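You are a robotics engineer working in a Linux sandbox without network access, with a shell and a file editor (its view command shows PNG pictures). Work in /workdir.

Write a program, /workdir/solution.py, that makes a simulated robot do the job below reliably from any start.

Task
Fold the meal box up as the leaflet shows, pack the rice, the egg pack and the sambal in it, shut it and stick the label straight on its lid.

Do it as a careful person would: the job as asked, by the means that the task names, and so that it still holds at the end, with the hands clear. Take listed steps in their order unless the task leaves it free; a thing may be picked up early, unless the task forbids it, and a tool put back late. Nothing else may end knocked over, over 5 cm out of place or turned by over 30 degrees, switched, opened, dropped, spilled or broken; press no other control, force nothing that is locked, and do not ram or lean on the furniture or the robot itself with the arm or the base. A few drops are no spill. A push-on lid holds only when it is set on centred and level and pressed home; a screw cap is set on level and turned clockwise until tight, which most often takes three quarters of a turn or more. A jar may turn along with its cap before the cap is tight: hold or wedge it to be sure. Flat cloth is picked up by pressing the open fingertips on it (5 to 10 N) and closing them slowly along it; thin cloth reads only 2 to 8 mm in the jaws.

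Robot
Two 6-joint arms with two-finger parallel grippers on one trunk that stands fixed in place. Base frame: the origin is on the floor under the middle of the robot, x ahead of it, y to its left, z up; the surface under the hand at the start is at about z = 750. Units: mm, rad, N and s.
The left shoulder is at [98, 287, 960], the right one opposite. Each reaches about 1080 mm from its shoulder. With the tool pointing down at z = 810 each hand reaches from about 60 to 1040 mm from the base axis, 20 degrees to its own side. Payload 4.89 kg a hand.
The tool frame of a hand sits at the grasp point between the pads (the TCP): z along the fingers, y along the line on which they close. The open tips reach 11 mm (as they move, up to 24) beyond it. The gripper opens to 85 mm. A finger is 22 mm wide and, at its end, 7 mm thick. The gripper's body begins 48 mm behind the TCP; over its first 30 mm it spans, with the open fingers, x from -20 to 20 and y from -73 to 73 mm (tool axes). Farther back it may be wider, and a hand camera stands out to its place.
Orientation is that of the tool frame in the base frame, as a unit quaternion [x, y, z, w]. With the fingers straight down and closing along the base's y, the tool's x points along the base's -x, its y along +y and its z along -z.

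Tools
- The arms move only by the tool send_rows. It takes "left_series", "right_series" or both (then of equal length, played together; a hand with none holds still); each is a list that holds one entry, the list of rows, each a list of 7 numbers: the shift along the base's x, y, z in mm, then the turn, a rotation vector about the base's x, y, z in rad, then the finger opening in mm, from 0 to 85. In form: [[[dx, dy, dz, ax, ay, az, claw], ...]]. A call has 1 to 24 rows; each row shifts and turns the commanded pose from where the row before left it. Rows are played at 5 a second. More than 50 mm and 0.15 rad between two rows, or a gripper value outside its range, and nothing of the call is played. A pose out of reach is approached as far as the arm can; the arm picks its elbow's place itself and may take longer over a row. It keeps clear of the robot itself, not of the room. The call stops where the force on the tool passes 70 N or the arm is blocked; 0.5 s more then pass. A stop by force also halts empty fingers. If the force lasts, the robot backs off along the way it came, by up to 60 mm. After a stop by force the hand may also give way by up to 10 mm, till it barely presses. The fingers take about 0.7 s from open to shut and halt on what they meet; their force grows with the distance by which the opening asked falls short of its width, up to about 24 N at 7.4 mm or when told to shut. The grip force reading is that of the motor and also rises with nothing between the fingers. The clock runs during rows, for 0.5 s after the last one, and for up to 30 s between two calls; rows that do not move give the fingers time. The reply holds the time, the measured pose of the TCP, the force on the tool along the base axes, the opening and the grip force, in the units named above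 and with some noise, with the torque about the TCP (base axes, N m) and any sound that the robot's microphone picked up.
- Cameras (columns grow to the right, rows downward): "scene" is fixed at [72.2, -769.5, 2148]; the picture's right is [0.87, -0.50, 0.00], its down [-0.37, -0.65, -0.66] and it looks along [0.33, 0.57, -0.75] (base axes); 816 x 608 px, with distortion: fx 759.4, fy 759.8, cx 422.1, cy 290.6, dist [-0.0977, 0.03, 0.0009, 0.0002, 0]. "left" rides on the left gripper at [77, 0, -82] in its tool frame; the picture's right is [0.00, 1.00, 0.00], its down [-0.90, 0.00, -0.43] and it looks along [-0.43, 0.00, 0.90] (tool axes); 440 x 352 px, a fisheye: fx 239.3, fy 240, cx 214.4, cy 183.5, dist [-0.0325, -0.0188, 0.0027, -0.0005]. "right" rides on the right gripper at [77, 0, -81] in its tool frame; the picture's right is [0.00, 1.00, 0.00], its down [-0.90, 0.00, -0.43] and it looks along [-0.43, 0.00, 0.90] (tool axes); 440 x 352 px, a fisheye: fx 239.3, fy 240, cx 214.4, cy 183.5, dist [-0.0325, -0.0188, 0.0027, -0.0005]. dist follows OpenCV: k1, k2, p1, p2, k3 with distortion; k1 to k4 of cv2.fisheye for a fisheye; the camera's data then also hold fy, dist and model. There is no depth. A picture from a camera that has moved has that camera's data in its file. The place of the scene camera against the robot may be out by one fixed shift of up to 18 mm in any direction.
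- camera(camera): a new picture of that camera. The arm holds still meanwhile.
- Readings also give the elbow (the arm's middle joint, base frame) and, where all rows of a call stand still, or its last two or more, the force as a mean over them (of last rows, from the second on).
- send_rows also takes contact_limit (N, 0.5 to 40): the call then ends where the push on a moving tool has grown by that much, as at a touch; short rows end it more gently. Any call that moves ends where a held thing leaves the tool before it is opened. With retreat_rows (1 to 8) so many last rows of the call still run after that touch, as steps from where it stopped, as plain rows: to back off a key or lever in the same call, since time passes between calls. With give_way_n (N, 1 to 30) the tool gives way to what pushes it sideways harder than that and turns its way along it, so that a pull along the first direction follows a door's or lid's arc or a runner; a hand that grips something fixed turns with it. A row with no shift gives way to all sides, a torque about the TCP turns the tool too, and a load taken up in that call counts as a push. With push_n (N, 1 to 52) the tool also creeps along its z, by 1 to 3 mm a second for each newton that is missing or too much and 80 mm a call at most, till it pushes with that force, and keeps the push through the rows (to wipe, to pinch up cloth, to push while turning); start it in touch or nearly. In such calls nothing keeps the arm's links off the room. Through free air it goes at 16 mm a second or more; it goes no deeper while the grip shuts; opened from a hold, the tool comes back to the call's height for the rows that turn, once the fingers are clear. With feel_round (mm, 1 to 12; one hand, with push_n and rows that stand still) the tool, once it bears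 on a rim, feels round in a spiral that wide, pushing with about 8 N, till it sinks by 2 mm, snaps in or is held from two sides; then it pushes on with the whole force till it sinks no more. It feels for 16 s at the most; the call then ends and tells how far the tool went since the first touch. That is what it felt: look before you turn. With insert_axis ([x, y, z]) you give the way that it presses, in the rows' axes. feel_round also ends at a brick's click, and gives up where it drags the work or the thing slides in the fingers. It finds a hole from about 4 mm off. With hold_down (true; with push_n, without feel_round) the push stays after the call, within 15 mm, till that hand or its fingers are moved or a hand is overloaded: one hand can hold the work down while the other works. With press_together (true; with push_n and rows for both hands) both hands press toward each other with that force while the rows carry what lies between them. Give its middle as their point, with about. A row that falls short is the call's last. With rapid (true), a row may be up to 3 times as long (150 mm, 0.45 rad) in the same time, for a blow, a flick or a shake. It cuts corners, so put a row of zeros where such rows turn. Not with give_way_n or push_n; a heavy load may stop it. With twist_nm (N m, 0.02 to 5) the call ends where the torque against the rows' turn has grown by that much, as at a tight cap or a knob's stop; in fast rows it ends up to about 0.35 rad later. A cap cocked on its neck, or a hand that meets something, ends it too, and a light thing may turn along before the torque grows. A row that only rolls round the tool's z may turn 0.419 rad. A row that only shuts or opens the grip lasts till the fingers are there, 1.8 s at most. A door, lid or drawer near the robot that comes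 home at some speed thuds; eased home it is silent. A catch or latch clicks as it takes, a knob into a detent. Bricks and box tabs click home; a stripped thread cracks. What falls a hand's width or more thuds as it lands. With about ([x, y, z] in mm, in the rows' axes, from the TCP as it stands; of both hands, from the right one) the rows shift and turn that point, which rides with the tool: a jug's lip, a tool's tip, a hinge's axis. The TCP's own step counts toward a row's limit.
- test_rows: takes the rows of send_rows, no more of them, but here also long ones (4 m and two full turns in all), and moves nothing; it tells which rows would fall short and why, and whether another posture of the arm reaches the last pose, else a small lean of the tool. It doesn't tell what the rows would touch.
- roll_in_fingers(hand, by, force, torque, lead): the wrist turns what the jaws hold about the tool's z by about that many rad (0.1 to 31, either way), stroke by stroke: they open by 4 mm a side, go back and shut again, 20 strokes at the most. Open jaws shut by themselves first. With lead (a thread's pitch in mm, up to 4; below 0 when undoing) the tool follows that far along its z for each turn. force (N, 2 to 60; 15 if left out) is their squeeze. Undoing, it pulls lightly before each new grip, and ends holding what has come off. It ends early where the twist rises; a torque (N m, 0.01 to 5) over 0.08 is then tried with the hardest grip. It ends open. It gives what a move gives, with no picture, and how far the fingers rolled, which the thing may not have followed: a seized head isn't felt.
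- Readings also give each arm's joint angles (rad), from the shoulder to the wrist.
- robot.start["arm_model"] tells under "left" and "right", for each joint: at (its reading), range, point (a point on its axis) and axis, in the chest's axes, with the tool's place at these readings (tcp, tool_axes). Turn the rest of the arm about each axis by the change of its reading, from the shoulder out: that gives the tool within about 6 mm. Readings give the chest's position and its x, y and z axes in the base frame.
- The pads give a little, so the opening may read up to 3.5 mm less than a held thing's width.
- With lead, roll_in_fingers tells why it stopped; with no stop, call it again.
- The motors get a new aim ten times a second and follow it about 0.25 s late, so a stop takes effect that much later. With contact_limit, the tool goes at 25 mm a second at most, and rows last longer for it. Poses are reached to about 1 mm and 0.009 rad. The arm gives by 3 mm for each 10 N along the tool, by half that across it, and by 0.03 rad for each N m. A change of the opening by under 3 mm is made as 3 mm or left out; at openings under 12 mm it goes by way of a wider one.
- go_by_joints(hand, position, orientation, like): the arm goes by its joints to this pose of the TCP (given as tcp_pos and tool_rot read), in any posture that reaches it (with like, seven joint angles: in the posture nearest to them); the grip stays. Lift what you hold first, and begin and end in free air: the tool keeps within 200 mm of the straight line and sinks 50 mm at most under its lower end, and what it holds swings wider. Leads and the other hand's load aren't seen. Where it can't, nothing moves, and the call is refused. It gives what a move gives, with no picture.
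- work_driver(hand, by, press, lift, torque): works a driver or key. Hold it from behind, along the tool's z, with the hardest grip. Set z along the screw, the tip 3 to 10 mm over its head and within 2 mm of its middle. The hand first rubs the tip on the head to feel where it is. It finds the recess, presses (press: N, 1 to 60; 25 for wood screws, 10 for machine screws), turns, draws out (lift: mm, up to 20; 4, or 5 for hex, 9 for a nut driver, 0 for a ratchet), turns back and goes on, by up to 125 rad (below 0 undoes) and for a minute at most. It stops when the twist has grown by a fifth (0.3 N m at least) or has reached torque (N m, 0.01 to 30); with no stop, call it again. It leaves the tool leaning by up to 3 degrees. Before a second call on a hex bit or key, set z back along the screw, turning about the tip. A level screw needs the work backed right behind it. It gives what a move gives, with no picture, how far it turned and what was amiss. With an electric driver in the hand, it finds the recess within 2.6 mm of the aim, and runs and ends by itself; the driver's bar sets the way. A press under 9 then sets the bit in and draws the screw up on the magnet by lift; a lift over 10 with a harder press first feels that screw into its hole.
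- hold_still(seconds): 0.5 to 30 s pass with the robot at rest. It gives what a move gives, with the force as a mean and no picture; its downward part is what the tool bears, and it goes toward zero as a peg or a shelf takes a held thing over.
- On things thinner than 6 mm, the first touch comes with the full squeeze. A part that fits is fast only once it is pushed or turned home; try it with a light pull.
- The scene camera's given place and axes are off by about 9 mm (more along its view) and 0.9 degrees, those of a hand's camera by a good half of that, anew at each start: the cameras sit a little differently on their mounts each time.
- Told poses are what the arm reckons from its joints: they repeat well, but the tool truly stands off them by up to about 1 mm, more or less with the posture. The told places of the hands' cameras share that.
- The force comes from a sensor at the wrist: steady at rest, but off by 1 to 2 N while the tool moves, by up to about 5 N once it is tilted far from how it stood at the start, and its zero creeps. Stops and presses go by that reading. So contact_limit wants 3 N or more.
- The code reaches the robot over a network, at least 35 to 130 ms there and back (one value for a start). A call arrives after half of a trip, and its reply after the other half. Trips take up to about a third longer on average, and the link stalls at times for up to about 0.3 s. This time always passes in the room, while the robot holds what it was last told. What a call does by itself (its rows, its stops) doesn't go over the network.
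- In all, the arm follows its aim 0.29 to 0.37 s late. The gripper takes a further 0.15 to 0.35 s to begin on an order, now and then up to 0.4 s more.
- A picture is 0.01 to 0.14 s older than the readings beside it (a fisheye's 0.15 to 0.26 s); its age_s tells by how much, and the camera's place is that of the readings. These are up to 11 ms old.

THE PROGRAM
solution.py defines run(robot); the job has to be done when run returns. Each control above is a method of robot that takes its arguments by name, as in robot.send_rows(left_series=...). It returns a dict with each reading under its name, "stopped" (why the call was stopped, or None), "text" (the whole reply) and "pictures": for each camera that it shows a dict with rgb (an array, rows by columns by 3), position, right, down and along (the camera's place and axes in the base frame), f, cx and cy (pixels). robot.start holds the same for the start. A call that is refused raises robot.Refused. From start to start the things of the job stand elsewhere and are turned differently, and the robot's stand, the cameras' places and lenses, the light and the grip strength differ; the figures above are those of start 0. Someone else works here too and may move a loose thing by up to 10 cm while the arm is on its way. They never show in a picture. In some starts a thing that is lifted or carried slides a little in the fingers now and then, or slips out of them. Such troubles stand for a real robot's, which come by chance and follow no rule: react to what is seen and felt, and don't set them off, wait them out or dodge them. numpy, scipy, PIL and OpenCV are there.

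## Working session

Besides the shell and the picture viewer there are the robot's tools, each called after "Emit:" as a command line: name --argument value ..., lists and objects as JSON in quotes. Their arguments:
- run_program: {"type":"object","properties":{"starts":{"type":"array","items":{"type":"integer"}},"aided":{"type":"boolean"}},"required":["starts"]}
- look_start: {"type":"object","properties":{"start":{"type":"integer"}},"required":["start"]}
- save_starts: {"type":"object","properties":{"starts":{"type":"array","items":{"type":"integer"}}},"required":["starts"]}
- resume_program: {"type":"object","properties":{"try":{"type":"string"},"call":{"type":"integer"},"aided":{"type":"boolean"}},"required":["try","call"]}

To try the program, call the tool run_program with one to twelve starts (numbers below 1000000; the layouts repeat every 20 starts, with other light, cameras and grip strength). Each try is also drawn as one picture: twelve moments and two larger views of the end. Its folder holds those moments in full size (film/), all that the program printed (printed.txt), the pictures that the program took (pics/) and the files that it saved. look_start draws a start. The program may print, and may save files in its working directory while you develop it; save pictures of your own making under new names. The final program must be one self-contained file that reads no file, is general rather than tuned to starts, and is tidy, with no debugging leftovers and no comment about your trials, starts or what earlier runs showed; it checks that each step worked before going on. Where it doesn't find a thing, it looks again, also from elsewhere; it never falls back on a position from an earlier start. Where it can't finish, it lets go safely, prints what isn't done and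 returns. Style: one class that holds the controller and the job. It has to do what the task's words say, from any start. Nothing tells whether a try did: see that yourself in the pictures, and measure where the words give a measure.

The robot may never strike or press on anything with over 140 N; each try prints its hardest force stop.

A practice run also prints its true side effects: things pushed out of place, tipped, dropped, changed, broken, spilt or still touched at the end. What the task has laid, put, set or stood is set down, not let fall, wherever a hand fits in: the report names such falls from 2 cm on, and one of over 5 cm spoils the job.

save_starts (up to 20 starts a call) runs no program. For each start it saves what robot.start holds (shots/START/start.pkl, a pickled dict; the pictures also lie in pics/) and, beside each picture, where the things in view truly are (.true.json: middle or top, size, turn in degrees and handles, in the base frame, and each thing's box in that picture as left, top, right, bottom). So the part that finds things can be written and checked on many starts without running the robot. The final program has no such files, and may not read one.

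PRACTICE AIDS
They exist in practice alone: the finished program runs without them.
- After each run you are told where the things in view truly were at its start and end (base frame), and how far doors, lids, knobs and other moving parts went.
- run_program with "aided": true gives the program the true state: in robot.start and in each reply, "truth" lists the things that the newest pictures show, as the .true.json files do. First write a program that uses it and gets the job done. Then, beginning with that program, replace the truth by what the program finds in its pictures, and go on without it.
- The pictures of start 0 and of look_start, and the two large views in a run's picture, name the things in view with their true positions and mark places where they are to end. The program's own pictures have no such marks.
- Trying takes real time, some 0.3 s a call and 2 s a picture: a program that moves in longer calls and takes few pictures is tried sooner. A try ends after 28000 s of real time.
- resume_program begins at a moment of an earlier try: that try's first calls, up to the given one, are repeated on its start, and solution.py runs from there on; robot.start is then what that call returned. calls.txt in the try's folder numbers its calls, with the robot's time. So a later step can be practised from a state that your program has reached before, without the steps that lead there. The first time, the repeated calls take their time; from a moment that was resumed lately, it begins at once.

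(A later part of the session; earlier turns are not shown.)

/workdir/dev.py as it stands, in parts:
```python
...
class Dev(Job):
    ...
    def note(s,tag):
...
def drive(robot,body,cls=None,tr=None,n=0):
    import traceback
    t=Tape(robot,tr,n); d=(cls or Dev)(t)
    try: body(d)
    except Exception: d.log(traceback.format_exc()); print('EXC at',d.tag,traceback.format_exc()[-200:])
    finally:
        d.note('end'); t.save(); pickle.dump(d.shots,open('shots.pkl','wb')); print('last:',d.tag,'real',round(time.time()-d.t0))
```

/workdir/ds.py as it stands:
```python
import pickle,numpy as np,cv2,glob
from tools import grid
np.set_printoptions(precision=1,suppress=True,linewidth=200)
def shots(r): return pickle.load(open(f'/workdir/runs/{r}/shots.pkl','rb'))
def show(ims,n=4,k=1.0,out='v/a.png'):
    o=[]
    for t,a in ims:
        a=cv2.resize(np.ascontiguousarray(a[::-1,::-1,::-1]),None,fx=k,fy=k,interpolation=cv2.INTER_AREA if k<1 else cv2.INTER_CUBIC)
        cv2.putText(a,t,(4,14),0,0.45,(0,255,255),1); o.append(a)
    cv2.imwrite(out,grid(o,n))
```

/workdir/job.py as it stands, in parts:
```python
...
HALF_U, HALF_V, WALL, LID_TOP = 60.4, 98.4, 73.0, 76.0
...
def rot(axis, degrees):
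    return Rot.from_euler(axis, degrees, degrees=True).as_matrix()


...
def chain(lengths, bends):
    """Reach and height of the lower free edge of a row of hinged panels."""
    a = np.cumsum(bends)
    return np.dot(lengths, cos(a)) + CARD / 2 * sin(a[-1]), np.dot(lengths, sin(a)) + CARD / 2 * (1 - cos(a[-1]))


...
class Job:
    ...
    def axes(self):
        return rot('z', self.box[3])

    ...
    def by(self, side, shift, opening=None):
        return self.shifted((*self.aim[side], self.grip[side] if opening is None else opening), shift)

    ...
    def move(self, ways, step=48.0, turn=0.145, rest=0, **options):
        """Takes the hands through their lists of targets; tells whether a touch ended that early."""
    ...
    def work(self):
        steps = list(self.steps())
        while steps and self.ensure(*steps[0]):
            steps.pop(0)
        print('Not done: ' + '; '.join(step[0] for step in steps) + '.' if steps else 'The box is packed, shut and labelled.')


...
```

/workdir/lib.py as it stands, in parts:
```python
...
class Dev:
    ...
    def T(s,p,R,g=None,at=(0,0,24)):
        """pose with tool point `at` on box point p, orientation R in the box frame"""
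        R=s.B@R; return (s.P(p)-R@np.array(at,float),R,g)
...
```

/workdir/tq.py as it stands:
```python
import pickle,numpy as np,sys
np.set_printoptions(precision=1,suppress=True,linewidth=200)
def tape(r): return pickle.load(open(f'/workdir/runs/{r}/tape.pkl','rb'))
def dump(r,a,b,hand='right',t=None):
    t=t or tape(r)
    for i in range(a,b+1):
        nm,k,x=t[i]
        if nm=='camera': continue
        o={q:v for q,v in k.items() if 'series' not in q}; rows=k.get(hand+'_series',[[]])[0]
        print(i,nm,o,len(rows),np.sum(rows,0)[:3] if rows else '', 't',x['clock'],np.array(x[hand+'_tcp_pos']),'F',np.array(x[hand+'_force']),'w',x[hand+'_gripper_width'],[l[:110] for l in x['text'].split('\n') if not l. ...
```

```bash
cd /workdir && grep -h "front lift\|done lift the front\|front held" runs/063_start*/log.txt | cut -c1-200; ls runs/063_start35 runs/063_start35/film; ls runs/063_start35/pics | wc -l
```

```text
front lift #112 t=169 |l [-20.4 0.3 7.2] F[-1 4 31] w32 |r [-110.5 -22.3 54.1] F[-10 -2 6] w0 | F=48 B=83
done lift the front wall #119 t=178 L1.00/3 GF=18/20 | box[0.2 0.3 -0.3 0.]
front held #129 t=195 L0.88/1 |r [-16.1 50.6 28.4] F[-3 1 16] w0 | F=149 Lfe=-28 Rfe=-28 box[4.9 0.1 0.8 0.]
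front lift #113 t=171 |l [-19.7 0.2 7.1] F[-3 1 31] w31 |r [-111.6 -23.1 53.8] F[-10 -2 4] w0 | F=48
done lift the front wall #120 t=180 L1.00/2 GF=18/19 | 
front held #130 t=198 L1.00/0 |r [-16.2 50.2 28.3] F[-4 0 15] w0 | F=149 Lfe=-29 box[4.7 0.4 0.7 0.]
front lift #116 t=184 |r [-111.2 -23.1 53.2] F[-11 -3 7] w0 | F=47
done lift the front wall #123 t=191 L1.00/2 GF=20/19 | 
front held #133 t=208 L0.90/1 |l [2.3 228.8 0.7] F[-3 1 27] w83 |r [-15.7 51. 28.5] F[-1 -1 14] w0 | F=148 Lfe=-26 Rfe=-26 box[7.5 1.1 1.4 0.]
front lift #114 t=168 |l [-19.6 0.7 7.3] F[-1 -2 31] w32 |r [-110.2 -23.2 54.3] F[-10 -3 6] w0 | F=49 box[3.1 0.6 0.3 0.]
done lift the front wall #121 t=175 L1.00/3 GF=18/20 | box[0.9 -1.3 0.2 0.]
front held #131 t=192 L1.00/2 |r [-16.5 50.3 29.2] F[-1 -2 15] w0 | F=148 Lfe=-26 box[4.4 0.5 0.3 0.]
front lift #116 t=174 |r [-108.8 -23. 53.2] F[-8 -1 3] w0 | F=52
done lift the front wall #123 t=182 L1.00/3 GF=18/22 | box[-0.9 -1.3 0.1 0.]
front held #133 t=199 L0.89/2 |r [-16.1 49.8 28.7] F[-3 -3 14] w0 | F=149 Lfe=-29 box[2.5 1.5 0.3 0.]
front lift #116 t=178 |l [-19.2 0.2 7.6] F[-2 2 30] w32 |r [-110.8 -22.2 54.] F[-10 -3 6] w0 | F=49 box[3.2 -0.5 0.2 0.]
done lift the front wall #123 t=185 L1.00/3 GF=15/20 | box[0.3 -0.9 0.1 0.]
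front held #133 t=203 L0.88/1 |l [1.6 229.1 -1.3] F[-5 2 29] w87 |r [-15.6 50.5 28.6] F[0 -1 14] w0 | F=148 Lfe=-26 Rfe=-26 box[6.8 1.1 1.3 0.]
front lift #114 t=177 |l [-18.1 -0.3 6.9] F[-1 -1 29] w32 |r [-106.3 -22.2 54.4] F[0 0 0] w0 | F=14 box[4.6 -0.2 0.4 0.]
done lift the front wall #121 t=184 L1.00/5 GF=12/14 | box[-0. -0.4 0.2 0.]
front held #131 t=201 L0.75/1 |r [-17.6 49.7 21.8] F[0 -1 0] w0 | box[10. 1.7 2.3 0.]
front held #148 t=230 L0.87/1 |r [-17.5 49.9 21.4] F[0 -1 0] w0 | box[10.6 2.3 2.2 0.]
front held #165 t=257 L0.80/1 |r [-18.2 49.2 21.5] F[-1 -1 0] w0 | B=81 box[10.3 1.3 2. 0.]
front held #182 t=284 L0.87/1 |r [-19. 49.7 20.7] F[0 -1 0] w0 | box[10.5 1.4 2.1 0.]
front lift #118 t=183 |l [-18.8 -0.5 7.] F[-1 2 31] w32 |r [-109.6 -23.6 54.5] F[-11 -3 7] w0 | F=49 box[4. -0.7 -0.1 0.]
done lift the front wall #125 t=190 L0.54/4e[1.5 -3.8 0.3] GF=18/20 | box[1.5 -3.8 0.3 0.]
front held #135 t=207 L1.00/1 |l [0.9 228.8 0.5] F[-2 0 27] w85 |r [-16.2 50.8 28.5] F[-3 -1 14] w0 | F=149 Lfe=-28 Rfe=-28 box[4.9 1.3 0.4 0.]
front lift #116 t=175 |r [-110.3 -22.7 54.3] F[-10 -4 5] w0 | F=48
done lift the front wall #123 t=181 L0.95/4 GF=18/20 | box[0.1 -0.8 -0.5 0.]
front held #133 t=199 L0.93/1 |r [-17.7 51. 28.9] F[-4 -1 15] w0 | F=149 Lfe=-29 Rfe=-29 box[2.4 1.3 0.6 0.]
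front lift #189 t=269 |r [-108.7 -21.7 53.5] F[-10 -2 5] w0 | F=48 box[5.7 -0.8 -0.9 0.]
done lift the front wall #196 t=276 L0.52/6 GF=15/20 | box[0.3 0.6 -0. 0.]
front held #206 t=293 L1.00/1 |l [2.3 229.5 -0.4] F[-3 1 28] w85 |r [-17.1 50.7 28.1] F[-3 -2 14] w0 | F=148 Lfe=-27 lid=19 box[4.4 0.8 1. 0.]
front lift #110 t=164 |r [-111. -21.9 54.3] F[-11 -2 7] w0 | F=49 box[1.9 -0.7 -0.2 0.]
done lift the front wall #117 t=172 L1.00/2 GF=20/20 | box[-0.5 -1.1 -0.1 0.]
front held #127 t=189 L0.90/0 |r [-14.1 50.2 28.] F[-2 1 18] w0 | F=149 Lfe=-29 Rfe=-29 box[6.8 -0.7 2. 0.]
front lift #134 t=196 |r [-109.6 -21.7 54.3] F[-10 -3 5] w0 | F=48
done lift the front wall #141 t=205 L0.96/4 GF=20/20 | box[0.2 0.3 0.4 0.]
front held #151 t=223 L0.78/0 |r [-16.1 51.5 29.] F[-1 0 16] w0 | F=148 Lfe=-26 box[5.4 0.5 1.3 0.]
runs/063_start35:
calls.txt
film
film.png
log.txt
pics
printed.txt
shots.pkl
solution.py
tape.pkl

runs/063_start35/film:
00_0s.png
01_18s.png
02_38s.png
03_57s.png
04_74s.png
05_93s.png
06_122s.png
07_150s.png
08_178s.png
09_212s.png
10_252s.png
11_293s.png
132
```

```bash
cd /workdir && cat > q1.py <<'E'
import sys
from ds import *
from tq import *
r=sys.argv[1]; t=tape(r); ns=[int(x) for x in sys.argv[3:]]
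ims=[]
for n in ns:
    k=n
    while t[k][0]!='camera': k+=1
    nm,kw,x=t[k]; ims.append((f'{k} {kw["camera"]}',x['pictures'][kw['camera']]['rgb']))
show(ims,int(sys.argv[2]))
E
python -c "
from tq import *
t=tape('063_start35')
print([(i,k['camera']) for i,(n,k,x) in enumerate(t) if n=='camera' and 90<i<160])
print([ (i,list(x.get('pictures',{}))) for i,(n,k,x) in enumerate(t) if 125<i<134])
dump('063_start35',98,135,t=t)
"
```

```text
[(91, 'left'), (92, 'right'), (94, 'left'), (95, 'right'), (98, 'left'), (99, 'right'), (120, 'left'), (121, 'right'), (123, 'left'), (124, 'right'), (127, 'left'), (128, 'right'), (137, 'left'), (138, 'right'), (140, 'left'), (141, 'right'), (144, 'left'), (145, 'right'), (154, 'left'), (155, 'right'), (157, 'left'), (158, 'right')]
[(126, []), (127, ['left']), (128, ['right']), (129, []), (130, []), (131, []), (132, []), (133, [])]
100 send_rows {} 5 [  -1.5   97.6 -107. ] t 152.3 [383.1  16.7 777.7] F [ 0.2 -0.4  0.4] w 0.0 []
101 send_rows {'contact_limit': 3} 11 [ 0.   0.  -7.5] t 154.7 [382.9  16.3 773.9] F [ 0.2 -0.2  0.4] w 0.0 ['stopped in row 9 (right hand): the force on the tool changed by as much as was asked; the commanded pose now l']
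102 send_rows {'push_n': 4, 'insert_axis': [0.0, 0.0, -1.0]} 5 [0. 0. 0.] t 156.4 [383.7  16.7 773.8] F [ 1.4 -0.6  2.7] w 0.0 []
103 send_rows {} 4 [2.4 0.  0. ] t 158.0 [384.6  16.6 773.9] F [-1.8 -0.2  3.4] w 0.0 []
104 send_rows {} 4 [1.9 0.  0. ] t 159.5 [386.6  16.6 773.8] F [-2.4 -0.9  3.4] w 0.0 []
105 send_rows {} 4 [1.9 0.  0. ] t 161.1 [388.7  16.5 773.7] F [-2.2 -0.7  3.2] w 0.0 []
106 send_rows {} 4 [1.9 0.  0. ] t 162.6 [390.6  16.2 773.8] F [-2.2 -0.5  3.1] w 0.0 []
107 send_rows {} 4 [1.9 0.  0. ] t 164.2 [392.4  16.8 773.8] F [-3.8  0.1  3.3] w 0.0 []
108 send_rows {} 4 [1.6 0.  0. ] t 165.7 [392.9  16.8 773.8] F [-7.  -1.3  4.3] w 0.0 []
109 send_rows {} 3 [1.2 0.  0. ] t 167.1 [393.1  16.8 773.6] F [-7.9 -1.2  4.3] w 0.0 []
110 send_rows {} 3 [1. 0. 0.] t 168.4 [393.5  16.6 773.7] F [-10.4   0.    4.6] w 0.0 []
111 send_rows {} 3 [0.7 0.  0. ] t 169.7 [393.7  16.5 773.7] F [-11.1   0.    4.7] w 0.0 []
112 send_rows {} 3 [0.6 0.  0. ] t 171.1 [394.1  16.6 773.7] F [-13.2  -1.    5.5] w 0.0 []
113 send_rows {} 16 [24.8  0.2 54.2] t 174.7 [420.9  16.6 824.7] F [ 0.  -0.5 -0.7] w 0.0 ['stopped in row 16 (left hand): the held thing left the tool; the commanded pose is now the measured one']
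114 send_rows {} 1 [2.7 0.5 3.3] t 176.6 [424.2  16.9 828.4] F [-0.3 -0.2 -0.3] w 0.0 []
115 send_rows {} 2 [-34.   -0.3 -12. ] t 177.7 [389.9  16.8 816.1] F [ 0.6 -0.4 -0.1] w 0.0 []
116 send_rows {} 3 [ -5.3 -98.1  47.9] t 179.0 [384.1 -80.8 864. ] F [ 0.  -0.4 -0.1] w 0.0 []
117 send_rows {} 0  t 180.8 [384.4 -80.6 863.8] F [ 0.  -0.3 -0.1] w 0.0 []
118 send_rows {} 2 [  0.2 -20.   80. ] t 181.9 [ 383.9 -101.1  943.7] F [ 0.1 -0.5 -0.3] w 0.0 []
119 send_rows {} 6 [ 138.  -101.5   46.7] t 183.9 [ 522.5 -202.4  990.2] F [-0.2 -0.6 -0.1] w 85.3 []
122 send_rows {} 0  t 185.7 [ 522.3 -202.7  990.3] F [ 0.1 -0.5 -0.1] w 85.3 []
125 send_rows {} 0  t 187.3 [ 522.5 -202.7  990.3] F [ 0.4 -1.2 -0.2] w 85.3 []
126 send_rows {'push_n': 28, 'insert_axis': [0.0, 0.0, -1.0], 'hold_down': True} 0  t 189.7 [ 521.9 -202.9  990.5] F [ 0.5 -0.8 -0.3] w 85.3 []
129 send_rows {} 11 [-144.6  290.  -210.7] t 192.9 [377.8  87.3 779.9] F [-0.5 -0.7  0.3] w 0.0 []
130 send_rows {} 16 [136.9   1.7  15.2] t 196.8 [514.8  88.6 795.7] F [-0.1 -0.8 -0.1] w 0.0 []
131 hold_still {'seconds': 4} 0  t 201.4 [514.7  88.5 795.7] F [-0.4 -0.9  0.1] w 0.0 []
132 send_rows {} 6 [-80.3  -1.   31.2] t 204.2 [434.5  88.4 826.1] F [-0.2 -1.2  0.3] w 0.0 []
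133 send_rows {} 8 [   2.7 -250.    77.6] t 206.6 [ 437.4 -161.3  903.9] F [-0.4 -0.1 -0.1] w 0.0 []
134 send_rows {} 0  t 208.4 [ 437.4 -161.3  903.8] F [-0.1 -0.2 -0.3] w 0.0 []
135 send_rows {} 2 [  0.2 -20.   80. ] t 209.7 [ 437.2 -180.9  983.1] F [-0.5 -0.6 -0.6] w 0.0 []
```

```bash
cd /workdir && python q1.py 063_start43 4 36 37 49 50 62 63 69 70 94 95 101 102 119 120 137 138
```

```text
(no output)
```

View /workdir/v/a.png

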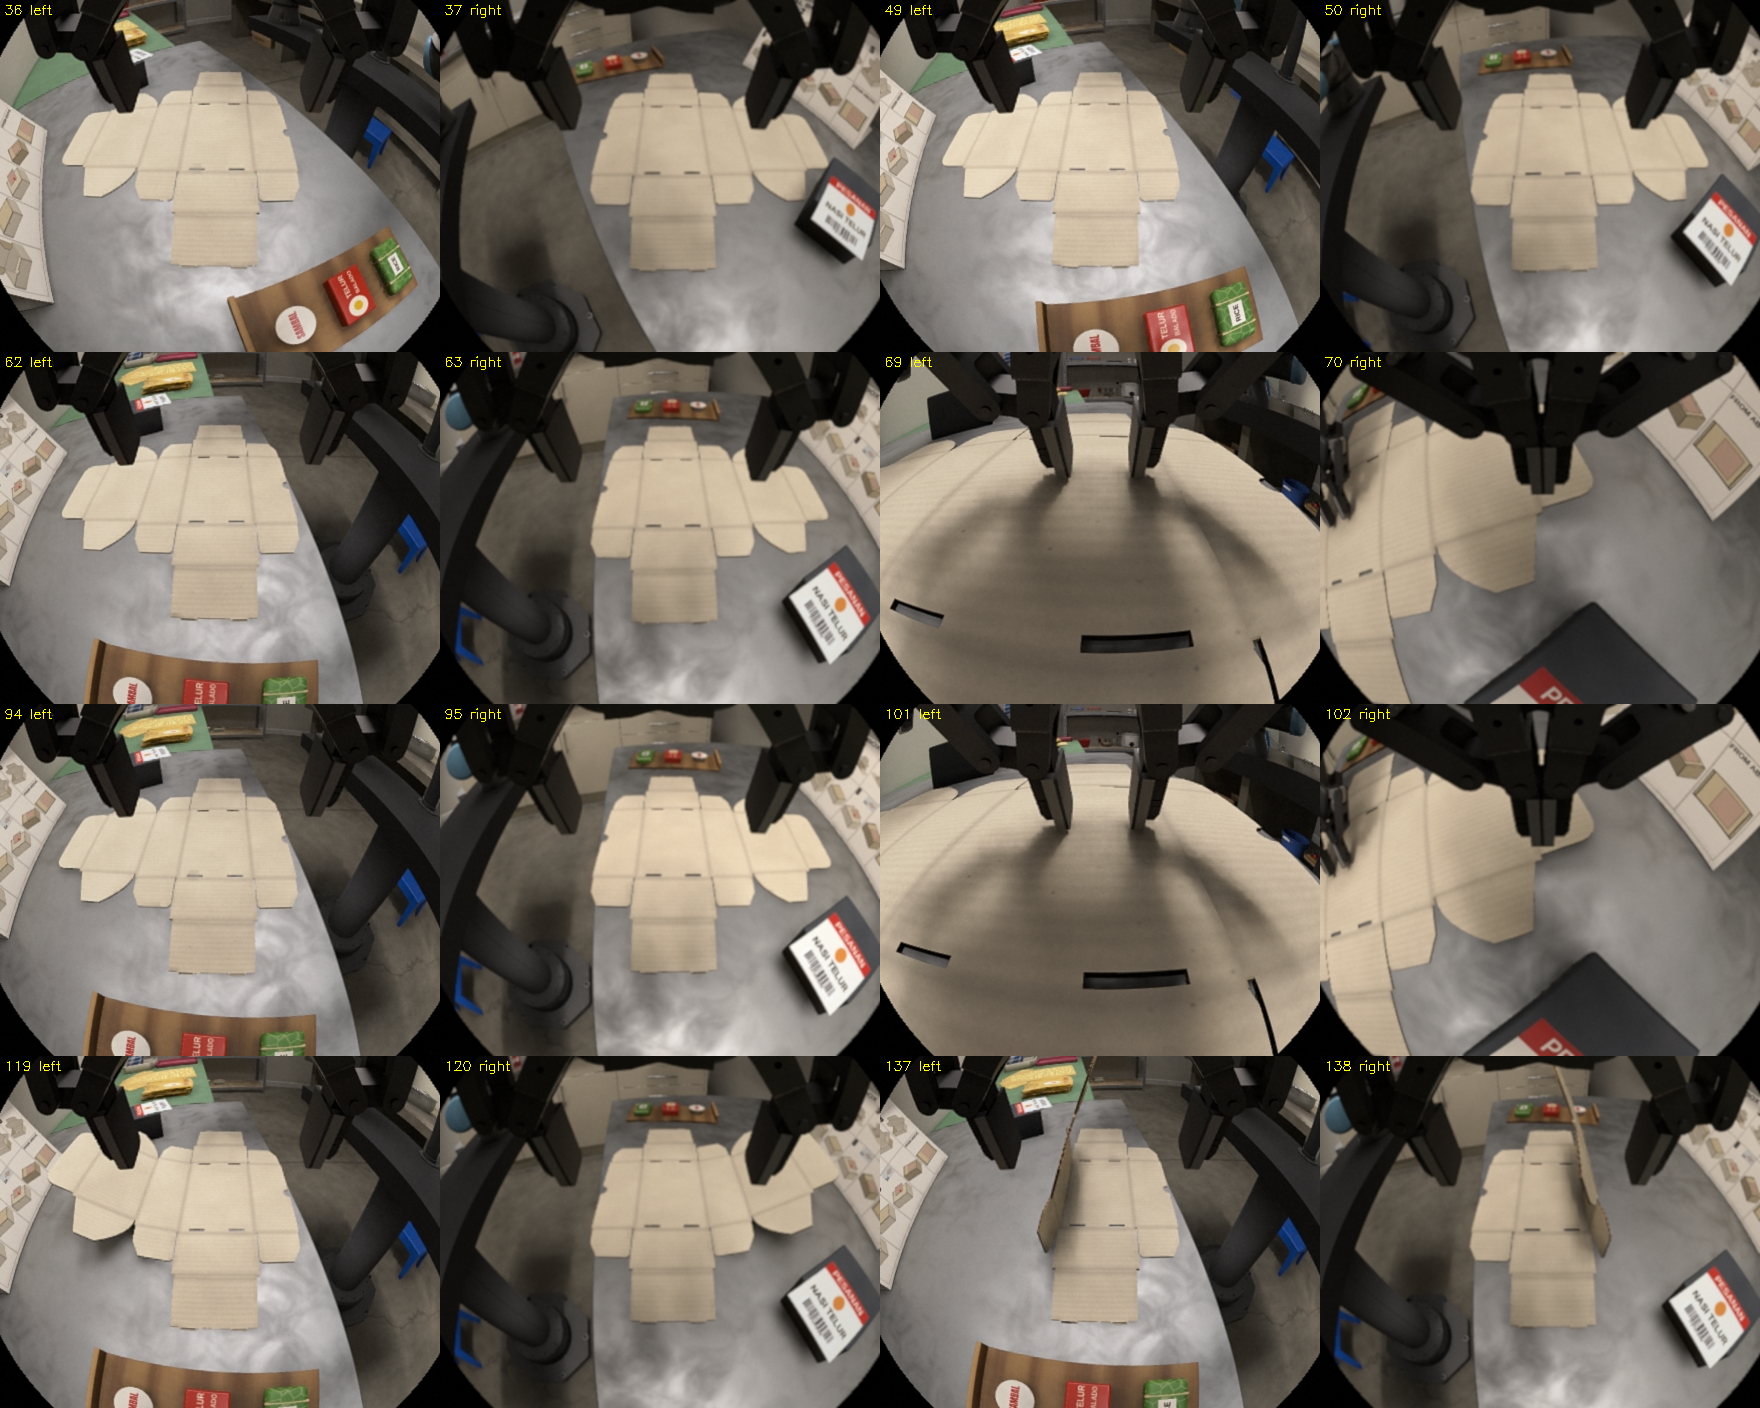

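View /workdir/runs/063_start43/film.png

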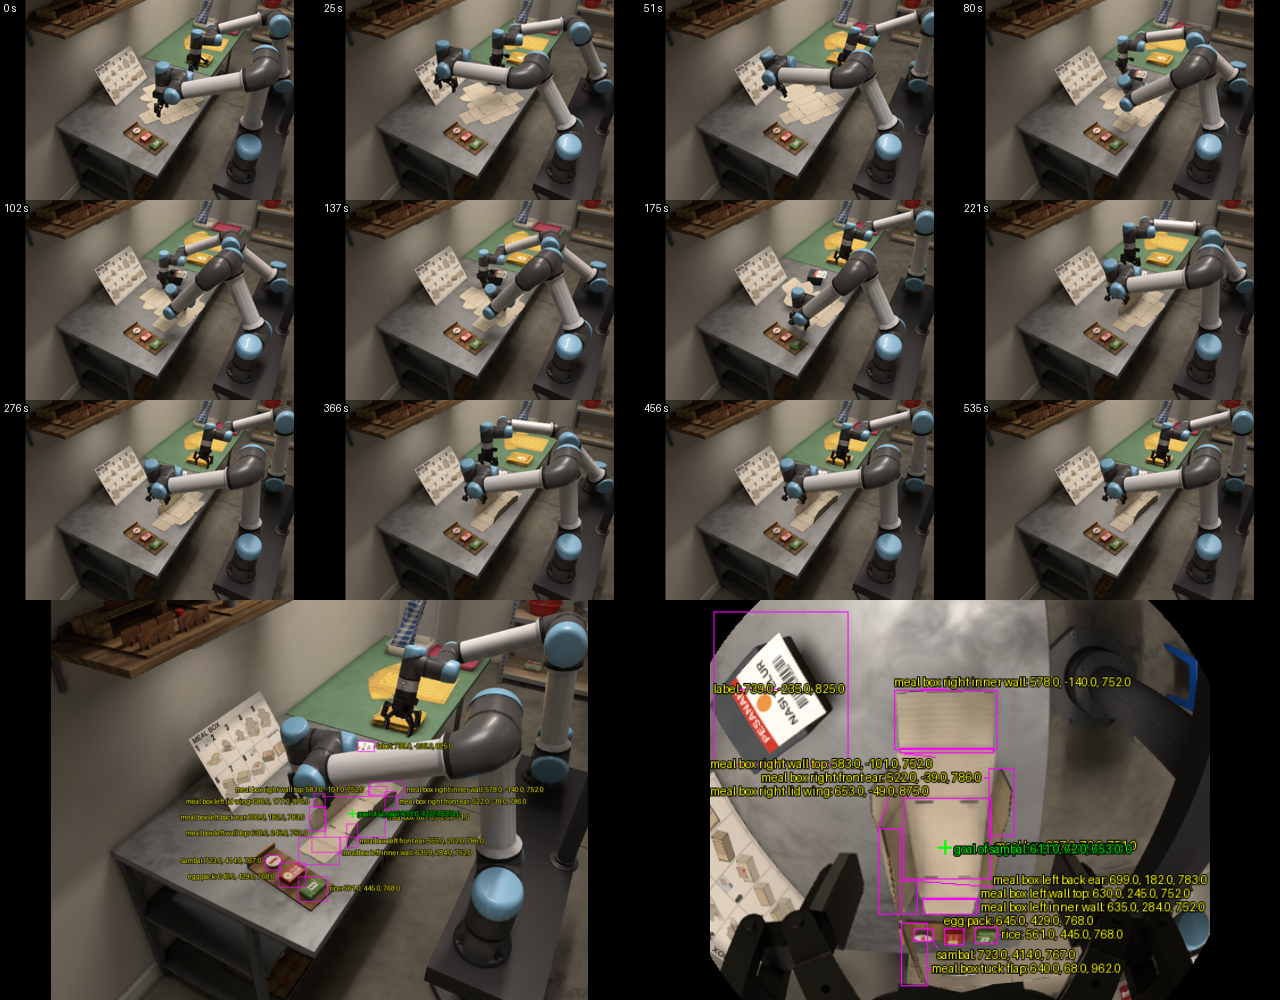

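```bash
cd /workdir && for r in runs/063_start*; do echo "== $r"; sed -n '/^done find/,/^done fold the back/p' $r/log.txt | grep -v "^held\|^back held" | sed 's/|l \[[-0-9. ]*\] F\[[-0-9 ]*\] w[3-8][0-9]//; s/|r \[[-0-9. ]*\] F\[[-0-9 ]*\] w[3-8][0-9]//' | cut -c1-170; done
```

```text
== runs/063_start21
done find the things #33 t=48 L0.81/0 | at[425.6 -19.4 750.7 -13.7]
landed #43 t=60 L0.84/1 |r [241.7 -125.5 0.] F[-1 0 3] w0 | 
edge #52 t=72 |r [236.4 -123.5 0.] F[10 -3 1] w0 | 
back lift #53 t=77 |r [170.4 -123.1 133.9] F[4 -2 3] w0 | Rwing=11 B=40 lid=15
edge again #55 t=82 |r [238.7 -122.2 2.8] F[6 -3 1] w0 | Rwing=0 B=10 lid=-2
back lift 2 #56 t=87  |r [75.8 -121.6 152.3] F[1 0 0] w0 | Rwing=8 B=82 lid=8
done lift the back wall #62 t=95 L0.75/1 GB=32/32 | Rwing=1
done fold the back wall #80 t=124 L0.74/2 GB=85/153 | Rbe=-18 Lbe=-18
== runs/063_start24
done find the things #33 t=47 L0.85/0 | at[539.7 93.4 750.5 4.6]
landed #43 t=60 L0.68/1 |l [245. 124.7 -0.8] F[-2 1 4] w0 | 
edge #55 t=76 |l [236.8 121.2 -0.6] F[9 1 1] w0 | 
back lift #56 t=80 |l [171.2 120.9 132.6] F[4 2 3] w0 | Lwing=10 B=38 lid=18
edge again #58 t=86 |l [237.1 121.4 2.9] F[5 3 0] w0 | Lwing=0 B=9 lid=2
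back lift 2 #59 t=90 |l [74.3 120.7 152.2] F[1 -1 -1] w0 | Lwing=7 B=81 lid=13
done lift the back wall #65 t=98 L0.80/2 GB=32/31 | Lwing=1
done fold the back wall #83 t=128 L0.80/1 GB=88/152 | Lbe=-16 Rbe=-16
== runs/063_start25
done find the things #33 t=48 L1.00/0 | at[584.6 33.5 750.7 13.7]
landed #43 t=63 L0.84/1 |l [243.9 123.1 -0.7] F[0 0 4] w0 | 
edge #54 t=78 |l [237.5 121.4 -0.7] F[10 2 3] w0  | 
back lift #55 t=82 |l [171.9 121.2 131.6] F[4 3 2] w0 | Lwing=10 B=36 lid=20
edge again #57 t=88 |l [236.7 122.1 2.] F[6 1 1] w0 | Lwing=0 B=9 lid=4
back lift 2 #58 t=92 |l [72.8 121.4 150.7] F[0 0 -1] w0 | Lwing=8 B=80 lid=15
done lift the back wall #64 t=101 L1.00/2 GB=32/31 | 
done fold the back wall #82 t=132 L1.00/1 GB=90/151 | Rbe=-15 Lbe=-15
== runs/063_start28
done find the things #33 t=46 L0.98/1 | at[514.2 74.1 751.1 -0.3]
landed #43 t=58 L0.94/0e[0.3 -2.4 0.5] |l [243.8 124.1 -0.2] F[0 1 5] w0 | 
edge #53 t=71 |l [237. 121.6 -0.3] F[9 3 3] w0 | 
back lift #54 t=76 |l [171. 121. 132.3] F[5 1 3] w0 | Lwing=11 B=37 lid=19
edge again #56 t=82 |l [239.6 122.4 0.9] F[0 0 2] w0 | Lwing=0 B=9 lid=3
back lift 2 #57 t=86 |l [77.2 122.5 150.4] F[1 0 0] w0 | Lwing=9 B=79 lid=14
done lift the back wall #63 t=94 L0.99/2 GB=30/30 | Lwing=1 box[0.9 -0.3 0.2 0.]
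done fold the back wall #82 t=124 L0.99/2 GB=90/153 | Lbe=-18 Rbe=-18 box[0.8 -0.8 -0.2 0.]
== runs/063_start32
done find the things #33 t=47 L0.84/0 | at[536.4 24.6 750.3 -9.5]
landed #43 t=59 L0.81/1 |r [242.8 -124.1 -0.6] F[-1 1 4] w0 | 
edge #54 t=75 |r [236.8 -122. -0.6] F[11 -2 1] w0 | 
back lift #55 t=79  |r [169.2 -120.5 131.1] F[0 0 -1] w0 | B=6
edge again #57 t=84 |r [239.3 -123.2 2.5] F[6 -2 1] w0 | lid=4
back lift 2 #58 t=89 |r [76.5 -122.3 151.5] F[1 0 0] w0 | Rwing=8 B=79 lid=15
done lift the back wall #64 t=97 L0.78/2 GB=32/30 | Rwing=1 box[-0.8 -0.3 -0.4 0.]
done fold the back wall #82 t=126 L0.78/1 GB=90/152 | Rbe=-15 Lbe=-15
== runs/063_start34
done find the things #33 t=49 L0.99/0 | at[546.3 -24.7 750.7 27.]
landed #43 t=61 L0.74/1 |l [244.5 124.7 -0.4] F[1 0 2] w0 | 
edge #54 t=76 |l [236.5 122. 0.1] F[11 3 0] w0 | 
back lift #55 t=80 |l [168.9 120.7 132.] F[0 0 0] w0 | B=7
edge again #57 t=86 |l [239.1 122.6 3.] F[5 3 1] w0 | lid=2
back lift 2 #58 t=90 |l [76.3 122. 152.4] F[1 1 0] w0 | Lwing=8 B=80 lid=12
done lift the back wall #64 t=98 L1.00/2 GB=32/31 | Lwing=1
done fold the back wall #83 t=130 L1.00/1 GB=88/152 | Lbe=-17 Rbe=-17
== runs/063_start35
done find the things #33 t=48 L0.97/1 | at[546.8 9.4 750.6 7.8]
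landed #43 t=61 L0.82/1 |l [242.4 124.5 -0.1] F[-2 -1 4] w0 | 
edge #53 t=75 |l [236.9 122.9 0.1] F[9 3 2] w0 | 
back lift #54 t=80 |l [171.3 122.3 133.3] F[5 2 4] w0 | Lwing=11 B=40 lid=15
edge again #56 t=85 |l [238.1 122.2 2.9] F[9 1 1] w0 | Lwing=0 B=10 lid=0
back lift 2 #57 t=90 |l [74.5 120.9 151.] F[1 0 0] w0 | Lwing=7 B=82 lid=10
done lift the back wall #63 t=97 L1.00/1 GB=32/32 | Lwing=1
done fold the back wall #81 t=128 L1.00/1 GB=88/152 | Lbe=-16 Rbe=-16
== runs/063_start37
done find the things #37 t=51 L0.78/1 | at[428.1 25.8 751. 5.4]
landed #47 t=66 L0.73/2  |r [243.5 -124.9 0.2] F[-3 0 4] w0 | 
edge #58 t=80 |r [237. -122.7 0.1] F[10 -2 3] w0 | 
back lift #59 t=84 |r [170.9 -122.6 133.3] F[4 -4 4] w0 | Rwing=11 B=39 lid=16
edge again #61 t=90 |r [240.3 -122.9 1.4] F[1 0 2] w0 | Rwing=1 B=10 lid=2
back lift 2 #62 t=94 |r [79.4 -122.9 151.5] F[1 1 0] w0 | Rwing=8 B=79 lid=12
done lift the back wall #68 t=102 L0.70/2 GB=30/30 | Rwing=1 box[1.7 0.1 -0.3 0.]
done fold the back wall #86 t=135 L0.70/3 GB=90/153 | Rbe=-19 Lbe=-19 box[1.8 0.5 0. 0.]
== runs/063_start42
done find the things #33 t=46 L0.82/0 | at[476.3 -20.3 750.8 -11.3]
landed #43 t=59 L0.85/1  |r [243.7 -124.7 -0.2] F[0 0 4] w0 | 
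edge #54 t=73 |r [236.8 -122.5 -0.1] F[9 -3 4] w0 | 
back lift #55 t=78 |r [171. -121.7 133.4] F[5 -2 4] w0 | Rwing=12 B=40 lid=15
edge again #57 t=83 |r [237.8 -122.2 3.4] F[6 -2 1] w0 | Rwing=1 B=10 lid=-1
back lift 2 #58 t=88 |r [75.1 -122.5 152.5] F[1 0 0] w0 | Rwing=8 B=83 lid=8
done lift the back wall #64 t=96 L0.75/2 GB=32/32 | Rwing=1
done fold the back wall #82 t=127 L0.75/1 GB=85/152 | Lbe=-17 Rbe=-17
== runs/063_start43
done find the things #37 t=51 L0.98/1 | at[642.6 76.2 750.2 -28.8]
blank turned #50 t=64 L0.97/1 L0.96/36 L0.87/1   | 
blank turned #63 t=78 L0.93/2 L0.83/36 L0.80/0 | 
landed #73 t=90 L0.86/1e[0.4 3.5 -0.] |r [242.6 -124.5 -0.6] F[2 0 4] w0 | 
edge #85 t=106 |r [236.1 -122.6 -0.6] F[10 -2 3] w0 | 
back lift #86 t=110 |r [168. -121.4 130.3] F[0 0 0] w0 | box[0.4 3.5 -1. 0.]
edge again #88 t=115 |r [240.3 -122.6 4.2] F[6 0 1] w0 | lid=4
back lift 2 #89 t=121 |r [78.2 -122.7 153.1] F[0 0 0] w0 | 
aborted the back stands at 2 degrees #95 t=129 L0.77/3 GB=2/0   | box[0. 0.9 -0.5 0.]
landed #105 t=141 L0.51/9e[-0. 7.5 -0.6]  |r [242.4 -123.6 -0.6] F[0 2 4] w0 | box[-0. 7.5 -0.6 0.]
edge #110 t=148 |r [241.4 -123.6 -0.5] F[10 -2 3] w0 | 
back lift #111 t=152 |r [173.2 -121.6 130.8] F[0 0 0] w0 | 
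edge again #113 t=157 |r [235.3 -121.3 2.] F[4 0 1] w0 | 
back lift 2 #114 t=162 |r [72.9 -121.5 151.3] F[2 -1 2] w0 | Rwing=19 B=58 lid=44
done lift the back wall #120 t=170 L0.76/8 GB=25/15 | box[0.1 0.1 -0.3 0.]
done fold the back wall #138 t=199 L0.78/1 GB=100/151 | Rwing=6 Rbe=-14 Lbe=-14
== runs/063_start47
done find the things #33 t=46 L0.75/1 | at[377. -75.5 750.8 3.7]
landed #43 t=58 L0.80/0 |r [242.7 -125.4 -0.2] F[1 0 3] w0 | 
edge #52 t=70 |r [236.5 -122.8 0.] F[10 -4 2] w0 | 
back lift #53 t=74 |r [171.4 -122.4 133.3] F[5 -3 3] w0 | Rwing=12 B=39 lid=16
edge again #55 t=79 |r [236.6 -121.8 3.2] F[5 -3 1] w0 | Rwing=1 B=10 lid=2
back lift 2 #56 t=84 |r [73.3 -120.6 152.] F[1 0 0] w0 | Rwing=8 B=82 lid=11
done lift the back wall #62 t=92 L0.66/1 GB=32/32 | Rwing=1
done fold the back wall #80 t=122 L0.67/2 GB=88/153 | Rbe=-19 Lbe=-19
== runs/063_start58
done find the things #33 t=47 L0.97/0 | at[601.2 -42. 751. 1.3]
landed #43 t=59 L0.77/1 |r [244.3 -123.6 0.] F[0 0 3] w0 | box[-1.5 0.1 -0.1 0.]
edge #55 t=75 |r [236.2 -120.7 -0.1] F[11 -2 2] w0 | 
back lift #56 t=80 |r [169.6 -119.7 131.2] F[-1 0 0] w0 | B=4
edge again #58 t=85 |r [241.1 -123.1 3.4] F[5 -1 1] w0 | lid=2
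back lift 2 #59 t=90 |r [78.8 -122.4 154.] F[2 -1 1] w0 | Rwing=11 B=68 lid=30
done lift the back wall #65 t=98 L0.97/2 GB=30/26 | box[0.4 0.6 -0.1 0.]
done fold the back wall #83 t=128 L0.97/0 GB=95/152 | Rbe=-15 Lbe=-15
```

```bash
cd /workdir && python -c "
from tq import *
t=tape('063_start43')
dump('063_start43',71,89,t=t)
dump('063_start43',103,114,t=t)
"
```

```text
71 send_rows {} 4 [   0.6   -1.8 -107. ] t 85.5 [814.8 -89.2 778.6] F [ 0.2 -0.1  0.3] w 0.0 []
72 send_rows {'contact_limit': 3} 11 [ 0.   0.  -7.5] t 88.4 [814.8 -89.4 773.4] F [ 1.1 -0.5  2. ] w 0.0 ['stopped in row 11 (right hand): the force on the tool changed by as much as was asked; the commanded pose now ']
73 send_rows {'push_n': 4, 'insert_axis': [0.0, 0.0, -0.9999999999999999]} 5 [0. 0. 0.] t 90.1 [814.8 -89.4 773.4] F [ 1.5 -0.5  3.6] w 0.0 []
74 send_rows {} 3 [-1.3  0.6  0. ] t 91.4 [814.7 -89.3 773.4] F [ 1.9 -2.3  5.2] w 0.0 []
75 send_rows {} 3 [-1.1  0.6  0. ] t 92.7 [813.4 -88.7 773.3] F [ 2.6 -1.4  5. ] w 0.0 []
76 send_rows {} 3 [-1.1  0.5  0. ] t 94.0 [812.4 -88.2 773.4] F [ 3.1 -1.5  5.2] w 0.0 []
77 send_rows {} 3 [-1.   0.5  0. ] t 95.3 [811.  -87.7 773.5] F [ 2.7 -1.6  4.9] w 0.0 []
78 send_rows {} 3 [-1.1  0.5  0. ] t 96.6 [810.3 -87.6 773.4] F [ 2.3 -2.3  5.5] w 0.0 []
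79 send_rows {} 3 [-1.1  0.5  0. ] t 97.9 [809.4 -87.2 773.5] F [ 3.5 -2.   5.1] w 0.0 []
80 send_rows {} 3 [-1.   0.5  0. ] t 99.2 [809.1 -87.1 773.5] F [ 5.8 -2.3  4.5] w 0.0 []
81 send_rows {} 3 [-0.7  0.3  0. ] t 100.5 [809.1 -87.  773.5] F [ 5.9 -2.4  4.3] w 0.0 []
82 send_rows {} 3 [-0.7  0.3  0. ] t 101.8 [808.6 -86.7 773.3] F [ 8.7 -2.6  3.6] w 0.0 []
83 send_rows {} 3 [-0.3  0.1  0. ] t 103.1 [808.6 -86.7 773.3] F [ 8.2 -2.6  3.8] w 0.0 []
84 send_rows {} 3 [-0.4  0.2  0. ] t 104.4 [808.5 -86.7 773.4] F [ 9.2 -3.   3.3] w 0.0 []
85 send_rows {} 3 [-0.2  0.1  0. ] t 105.7 [808.4 -86.7 773.4] F [ 9.4 -3.3  3.4] w 0.0 []
86 send_rows {} 19 [-63.5   7.8 133.5] t 110.2 [741.2 -77.3 904.3] F [-0.2  0.   0. ] w 0.0 []
87 send_rows {} 10 [  82.6  -14.3 -127.7] t 112.9 [823.5 -91.  776.9] F [-0.1  0.3  0.9] w 0.0 []
88 send_rows {'push_n': 5, 'insert_axis': [-0.8969255532327506, 0.44222228794818114, 0.0]} 9 [0. 0. 0.] t 115.4 [816.8 -87.7 777.9] F [ 5.8 -0.3  0.6] w 0.0 []
89 send_rows {} 20 [-159.8   19.6  150.3] t 121.0 [656.  -68.2 926.7] F [-0.2  0.4  0.3] w 0.0 []
103 send_rows {} 4 [  -0.5   -6.2 -107. ] t 136.9 [814.  -94.9 776.1] F [-0.6  0.3  0.5] w 0.0 []
104 send_rows {'contact_limit': 3} 11 [ 0.   0.  -7.5] t 138.9 [813.7 -94.1 773.4] F [0.6 0.  1.6] w 0.0 ['stopped in row 7 (right hand): the force on the tool changed by as much as was asked; the commanded pose now l']
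105 send_rows {'push_n': 4, 'insert_axis': [0.0, 0.0, -1.0]} 5 [0. 0. 0.] t 140.6 [813.7 -94.2 773.4] F [0.  2.1 3.5] w 0.0 []
106 send_rows {} 4 [-1.5  0.8  0. ] t 142.1 [813.6 -94.2 773.4] F [ 1.2 -1.8  5.2] w 0.0 []
107 send_rows {} 3 [-1.1  0.6  0. ] t 143.4 [812.6 -94.  773.5] F [ 2.9 -1.8  5. ] w 0.0 []
108 send_rows {} 3 [-0.9  0.5  0. ] t 144.7 [812.5 -94.  773.5] F [ 5.9 -2.2  4.5] w 0.0 []
109 send_rows {} 3 [-0.5  0.3  0. ] t 146.2 [812.5 -94.  773.5] F [ 5.8 -2.2  4.4] w 0.0 []
110 send_rows {} 3 [-0.6  0.3  0. ] t 147.5 [812.4 -94.  773.5] F [ 9.6 -2.8  3.2] w 0.0 []
111 send_rows {} 19 [-63.5   8.2 133.5] t 152.0 [745.3 -83.3 904.8] F [ 0.   0.4 -0.3] w 0.0 []
112 send_rows {} 10 [  77.   -13.7 -130.3] t 154.7 [822.3 -97.1 774.5] F [-0.4  0.2 -0.2] w 0.0 []
113 send_rows {'push_n': 5, 'insert_axis': [-0.8938409713537449, 0.44842426108473843, 0.0]} 9 [0. 0. 0.] t 157.2 [810.8 -91.5 775.7] F [ 3.6 -0.1  0.6] w 0.0 []
114 send_rows {} 20 [-159.7   20.7  150.3] t 161.9 [649.9 -70.9 924.9] F [ 1.5 -1.6  1.5] w 0.0 []
```

```bash
cd /workdir && cat > solution.py <<'E'
import sys; sys.path.insert(0,'/workdir')
from dev import *
class X(Dev):
    def catch_edge(s,side,inward,force):
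        super().catch_edge(side,inward,force)
        x0,z0=chain([WALL,98],[0,0])
        way=[s.by(side,[x-x0,0,z-z0]) for x,z in [chain([WALL,98],[a,min(0.7*a,13)]) for a in (1,2.5,5,8,12,16,20,25,30,35,40,44)]]
        for w in way:
            s.last={k:v for k,v in s.last.items() if k not in (1,-1) or k==-side}
            s.move({side:[w]},step=15,rest=1); s.note('a')
        raise SystemExit
def run(robot):
    def body(d):
        try: d.work()
        except SystemExit: pass
    drive(robot,body,X,tr='063_start43',n=85)
E
```

```text
(no output)
```

Emit:
resume_program --try "063_start43" --call 85 --aided true

```text
start 43: the program ran to its end; ended at 127 s after 12 calls; force stops 0; side effects: meal is still touched; picture: runs/064_start43/film.png
truly, at the start (base frame, mm): meal box middle [642.0, 77.0, 751.0], turned -119.0 degrees; rice middle [561.0, 445.0, 768.0], turned -101.0 degrees; meal box inside top [646.0, 75.0, 753.0], turned -119.0 degrees; egg pack middle [645.0, 429.0, 768.0], turned -101.0 degrees; sambal middle [723.0, 414.0, 767.0], turned -101.0 degrees; label middle [739.0, -235.0, 825.0], turned -75.0 degrees; meal box right wall top middle [558.0, -76.0, 751.0], turned to 0.0 degrees (shut 90.0, open 0.0); meal box right outer wall middle [577.0, -41.0, 751.0], turned to -0.0 degrees (shut 90.0, open 0.0); meal box right inner wall middle [539.0, -111.0, 751.0], turned to 0.0 degrees (shut 90.0, open 0.0); meal board middle [650.0, 428.0, 765.0], turned -101.0 degrees; meal box right front ear middle [500.0, 16.0, 751.0], turned to -0.0 degrees (shut 90.0, open 0.0); meal box right back ear middle [667.0, -76.0, 751.0], turned to 0.0 degrees (shut 90.0, open 0.0); meal box left front ear middle [618.0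, 230.0, 751.0], turned to -0.0 degrees (shut 90.0, open 0.0); meal box front wall middle [558.0, 124.0, 751.0], turned to 0.0 degrees (shut 90.0, open 0.0); meal box back wall middle [727.0, 30.0, 751.0], turned to -0.0 degrees (shut 90.0, open 0.0); meal box right lid wing middle [756.0, -116.0, 751.0], turned to 0.0 degrees (shut 90.0, open 0.0)
truly, at the end (base frame, mm): meal box middle [590.0, 67.0, 751.0], turned -98.0 degrees; rice middle [561.0, 445.0, 768.0], turned -101.0 degrees; meal box inside top [594.0, 67.0, 753.0], turned -98.0 degrees; egg pack middle [645.0, 429.0, 768.0], turned -101.0 degrees; sambal middle [723.0, 414.0, 767.0], turned -101.0 degrees; label middle [739.0, -235.0, 825.0], turned -75.0 degrees; meal box front wall middle [494.0, 80.0, 752.0], turned to 0.0 degrees (shut 90.0, open 0.0); meal box back wall middle [686.0, 54.0, 755.0], turned to 4.8 degrees (shut 90.0, open 0.0); meal box left outer wall middle [608.0, 201.0, 752.0], turned to 0.0 degrees (shut 90.0, open 0.0); meal box left front ear middle [511.0, 201.0, 752.0], turned to 0.0 degrees (shut 90.0, open 0.0); meal box right lid wing middle [765.0, -71.0, 766.0], turned to 1.4 degrees (shut 90.0, open 0.0); meal box right outer wall middle [572.0, -67.0, 751.0], turned to 0.0 degrees (shut 90.0, open 0.0); meal box right front ear middle [479.0, -41.0, 752.0], turned to 0.0 degrees (shut 90.0, open 0.0); meal box left back ear middle [701.0, 176.0, 754.0], turned to 0.0 degrees (shut 90.0, open 0.0); meal box right back ear middle [669.0, -66.0, 754.0], turned to 0.0 degrees (shut 90.0, open 0.0); meal box left wall top middle [613.0, 241.0, 752.0], turned to -0.0 degrees (shut 90.0, open 0.0)
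truly, parts that move: meal box right wall top turns from 90 (shut) to 0 (open) degrees: 0 at the start, 0 to 0 on the way, 0 at the end; meal box right outer wall turns from 90 (shut) to 0 (open) degrees: -0 at the start, -0 to -0 on the way, 0 at the end; meal box right inner wall turns from 90 (shut) to 0 (open) degrees: 0 at the start, 0 to 0 on the way, -0 at the end; meal box right front ear turns from 90 (shut) to 0 (open) degrees: -0 at the start, -0 to -0 on the way, 0 at the end; meal box right back ear turns from 90 (shut) to 0 (open) degrees: 0 at the start, 0 to 0 on the way, 0 at the end; meal box left front ear turns from 90 (shut) to 0 (open) degrees: -0 at the start, -0 to -0 on the way, 0 at the end; meal box front wall turns from 90 (shut) to 0 (open) degrees: 0 at the start, 0 to 0 on the way, 0 at the end; meal box back wall turns from 90 (shut) to 0 (open) degrees: -0 at the start, -0 to 23.7 on the way, 4.8 at the end
last: end real 62
```

```bash
cd /workdir && cat runs/064_start43/log.txt
```

```text
edge #85 t=106 |r [236.1 -122.6 -0.6] F[10 -2 3] w0 | 
a #86 t=113 |r [235.8 -122.8 2.8] F[8 -4 0] w0 | box[0.4 3.5 -1. 0.]
a #87 t=114 |r [235.2 -122.8 9.] F[10 -2 0] w0 | B=2 lid=2
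a #88 t=115 |r [234.4 -122.8 18.7] F[9 -2 0] w0 | Rwing=3 B=3 lid=4
a #89 t=116 |r [232.3 -122.8 31.3] F[8 -3 0] w0 | Rwing=5 B=6 lid=7
a #90 t=118 |r [227.3 -122.5 48.] F[8 -3 1] w0 | Rwing=7 B=9 lid=11
a #91 t=119 |r [221.3 -122.5 63.9] F[7 -3 1] w0 | Rwing=9 B=13 lid=14
a #92 t=120 |r [214.8 -122.2 77.1] F[7 -1 1] w0 | Rwing=11 B=16 lid=15
a #93 t=121 |r [206.9 -122.3 89.8] F[5 -1 1] w0 | B=20 lid=18
a #94 t=122 |r [198.5 -122.2 101.8] F[6 -1 2] w0 | B=24
a #95 t=123 |r [187.5 -121.2 112.2] F[0 0 0] w0 | B=5 Rwing=1
a #96 t=126 |r [177. -120.3 125.1] F[0 0 -1] w0 | 
a #97 t=127 |r [168.2 -120.6 132.3] F[0 0 0] w0 | 
end #97 t=127 | 
```

```bash
cd /workdir && cat > solution.py <<'E'
import sys; sys.path.insert(0,'/workdir')
from dev import *
class X(Dev):
    def catch_edge(s,side,inward,force):
        super().catch_edge(side,inward,force)
        x0,z0=chain([WALL,98],[0,0])
        p,r=s.aim[side]; tip=p+20.7*r[:,2]; way=[]
        for a in (1,2.5,5,8,12,16,20,25,30,35,40,44):
            x,z=chain([WALL,98],[a,min(0.7*a,13)])
            r2=s.axes@rot('y',min(1.2*a,18))@s.axes.T@r
            way.append((tip+s.axes@[x-x0,0,z-z0]-20.7*r2[:,2],r2,0))
        for w in way:
            s.last={k:v for k,v in s.last.items() if k not in (1,-1) or k==-side}
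            s.move({side:[w]},step=15,rest=1); s.note('a')
        raise SystemExit
def run(robot):
    def body(d):
        try: d.work()
        except SystemExit: pass
    drive(robot,body,X,tr='063_start43',n=85)
E
```

```text
(no output)
```

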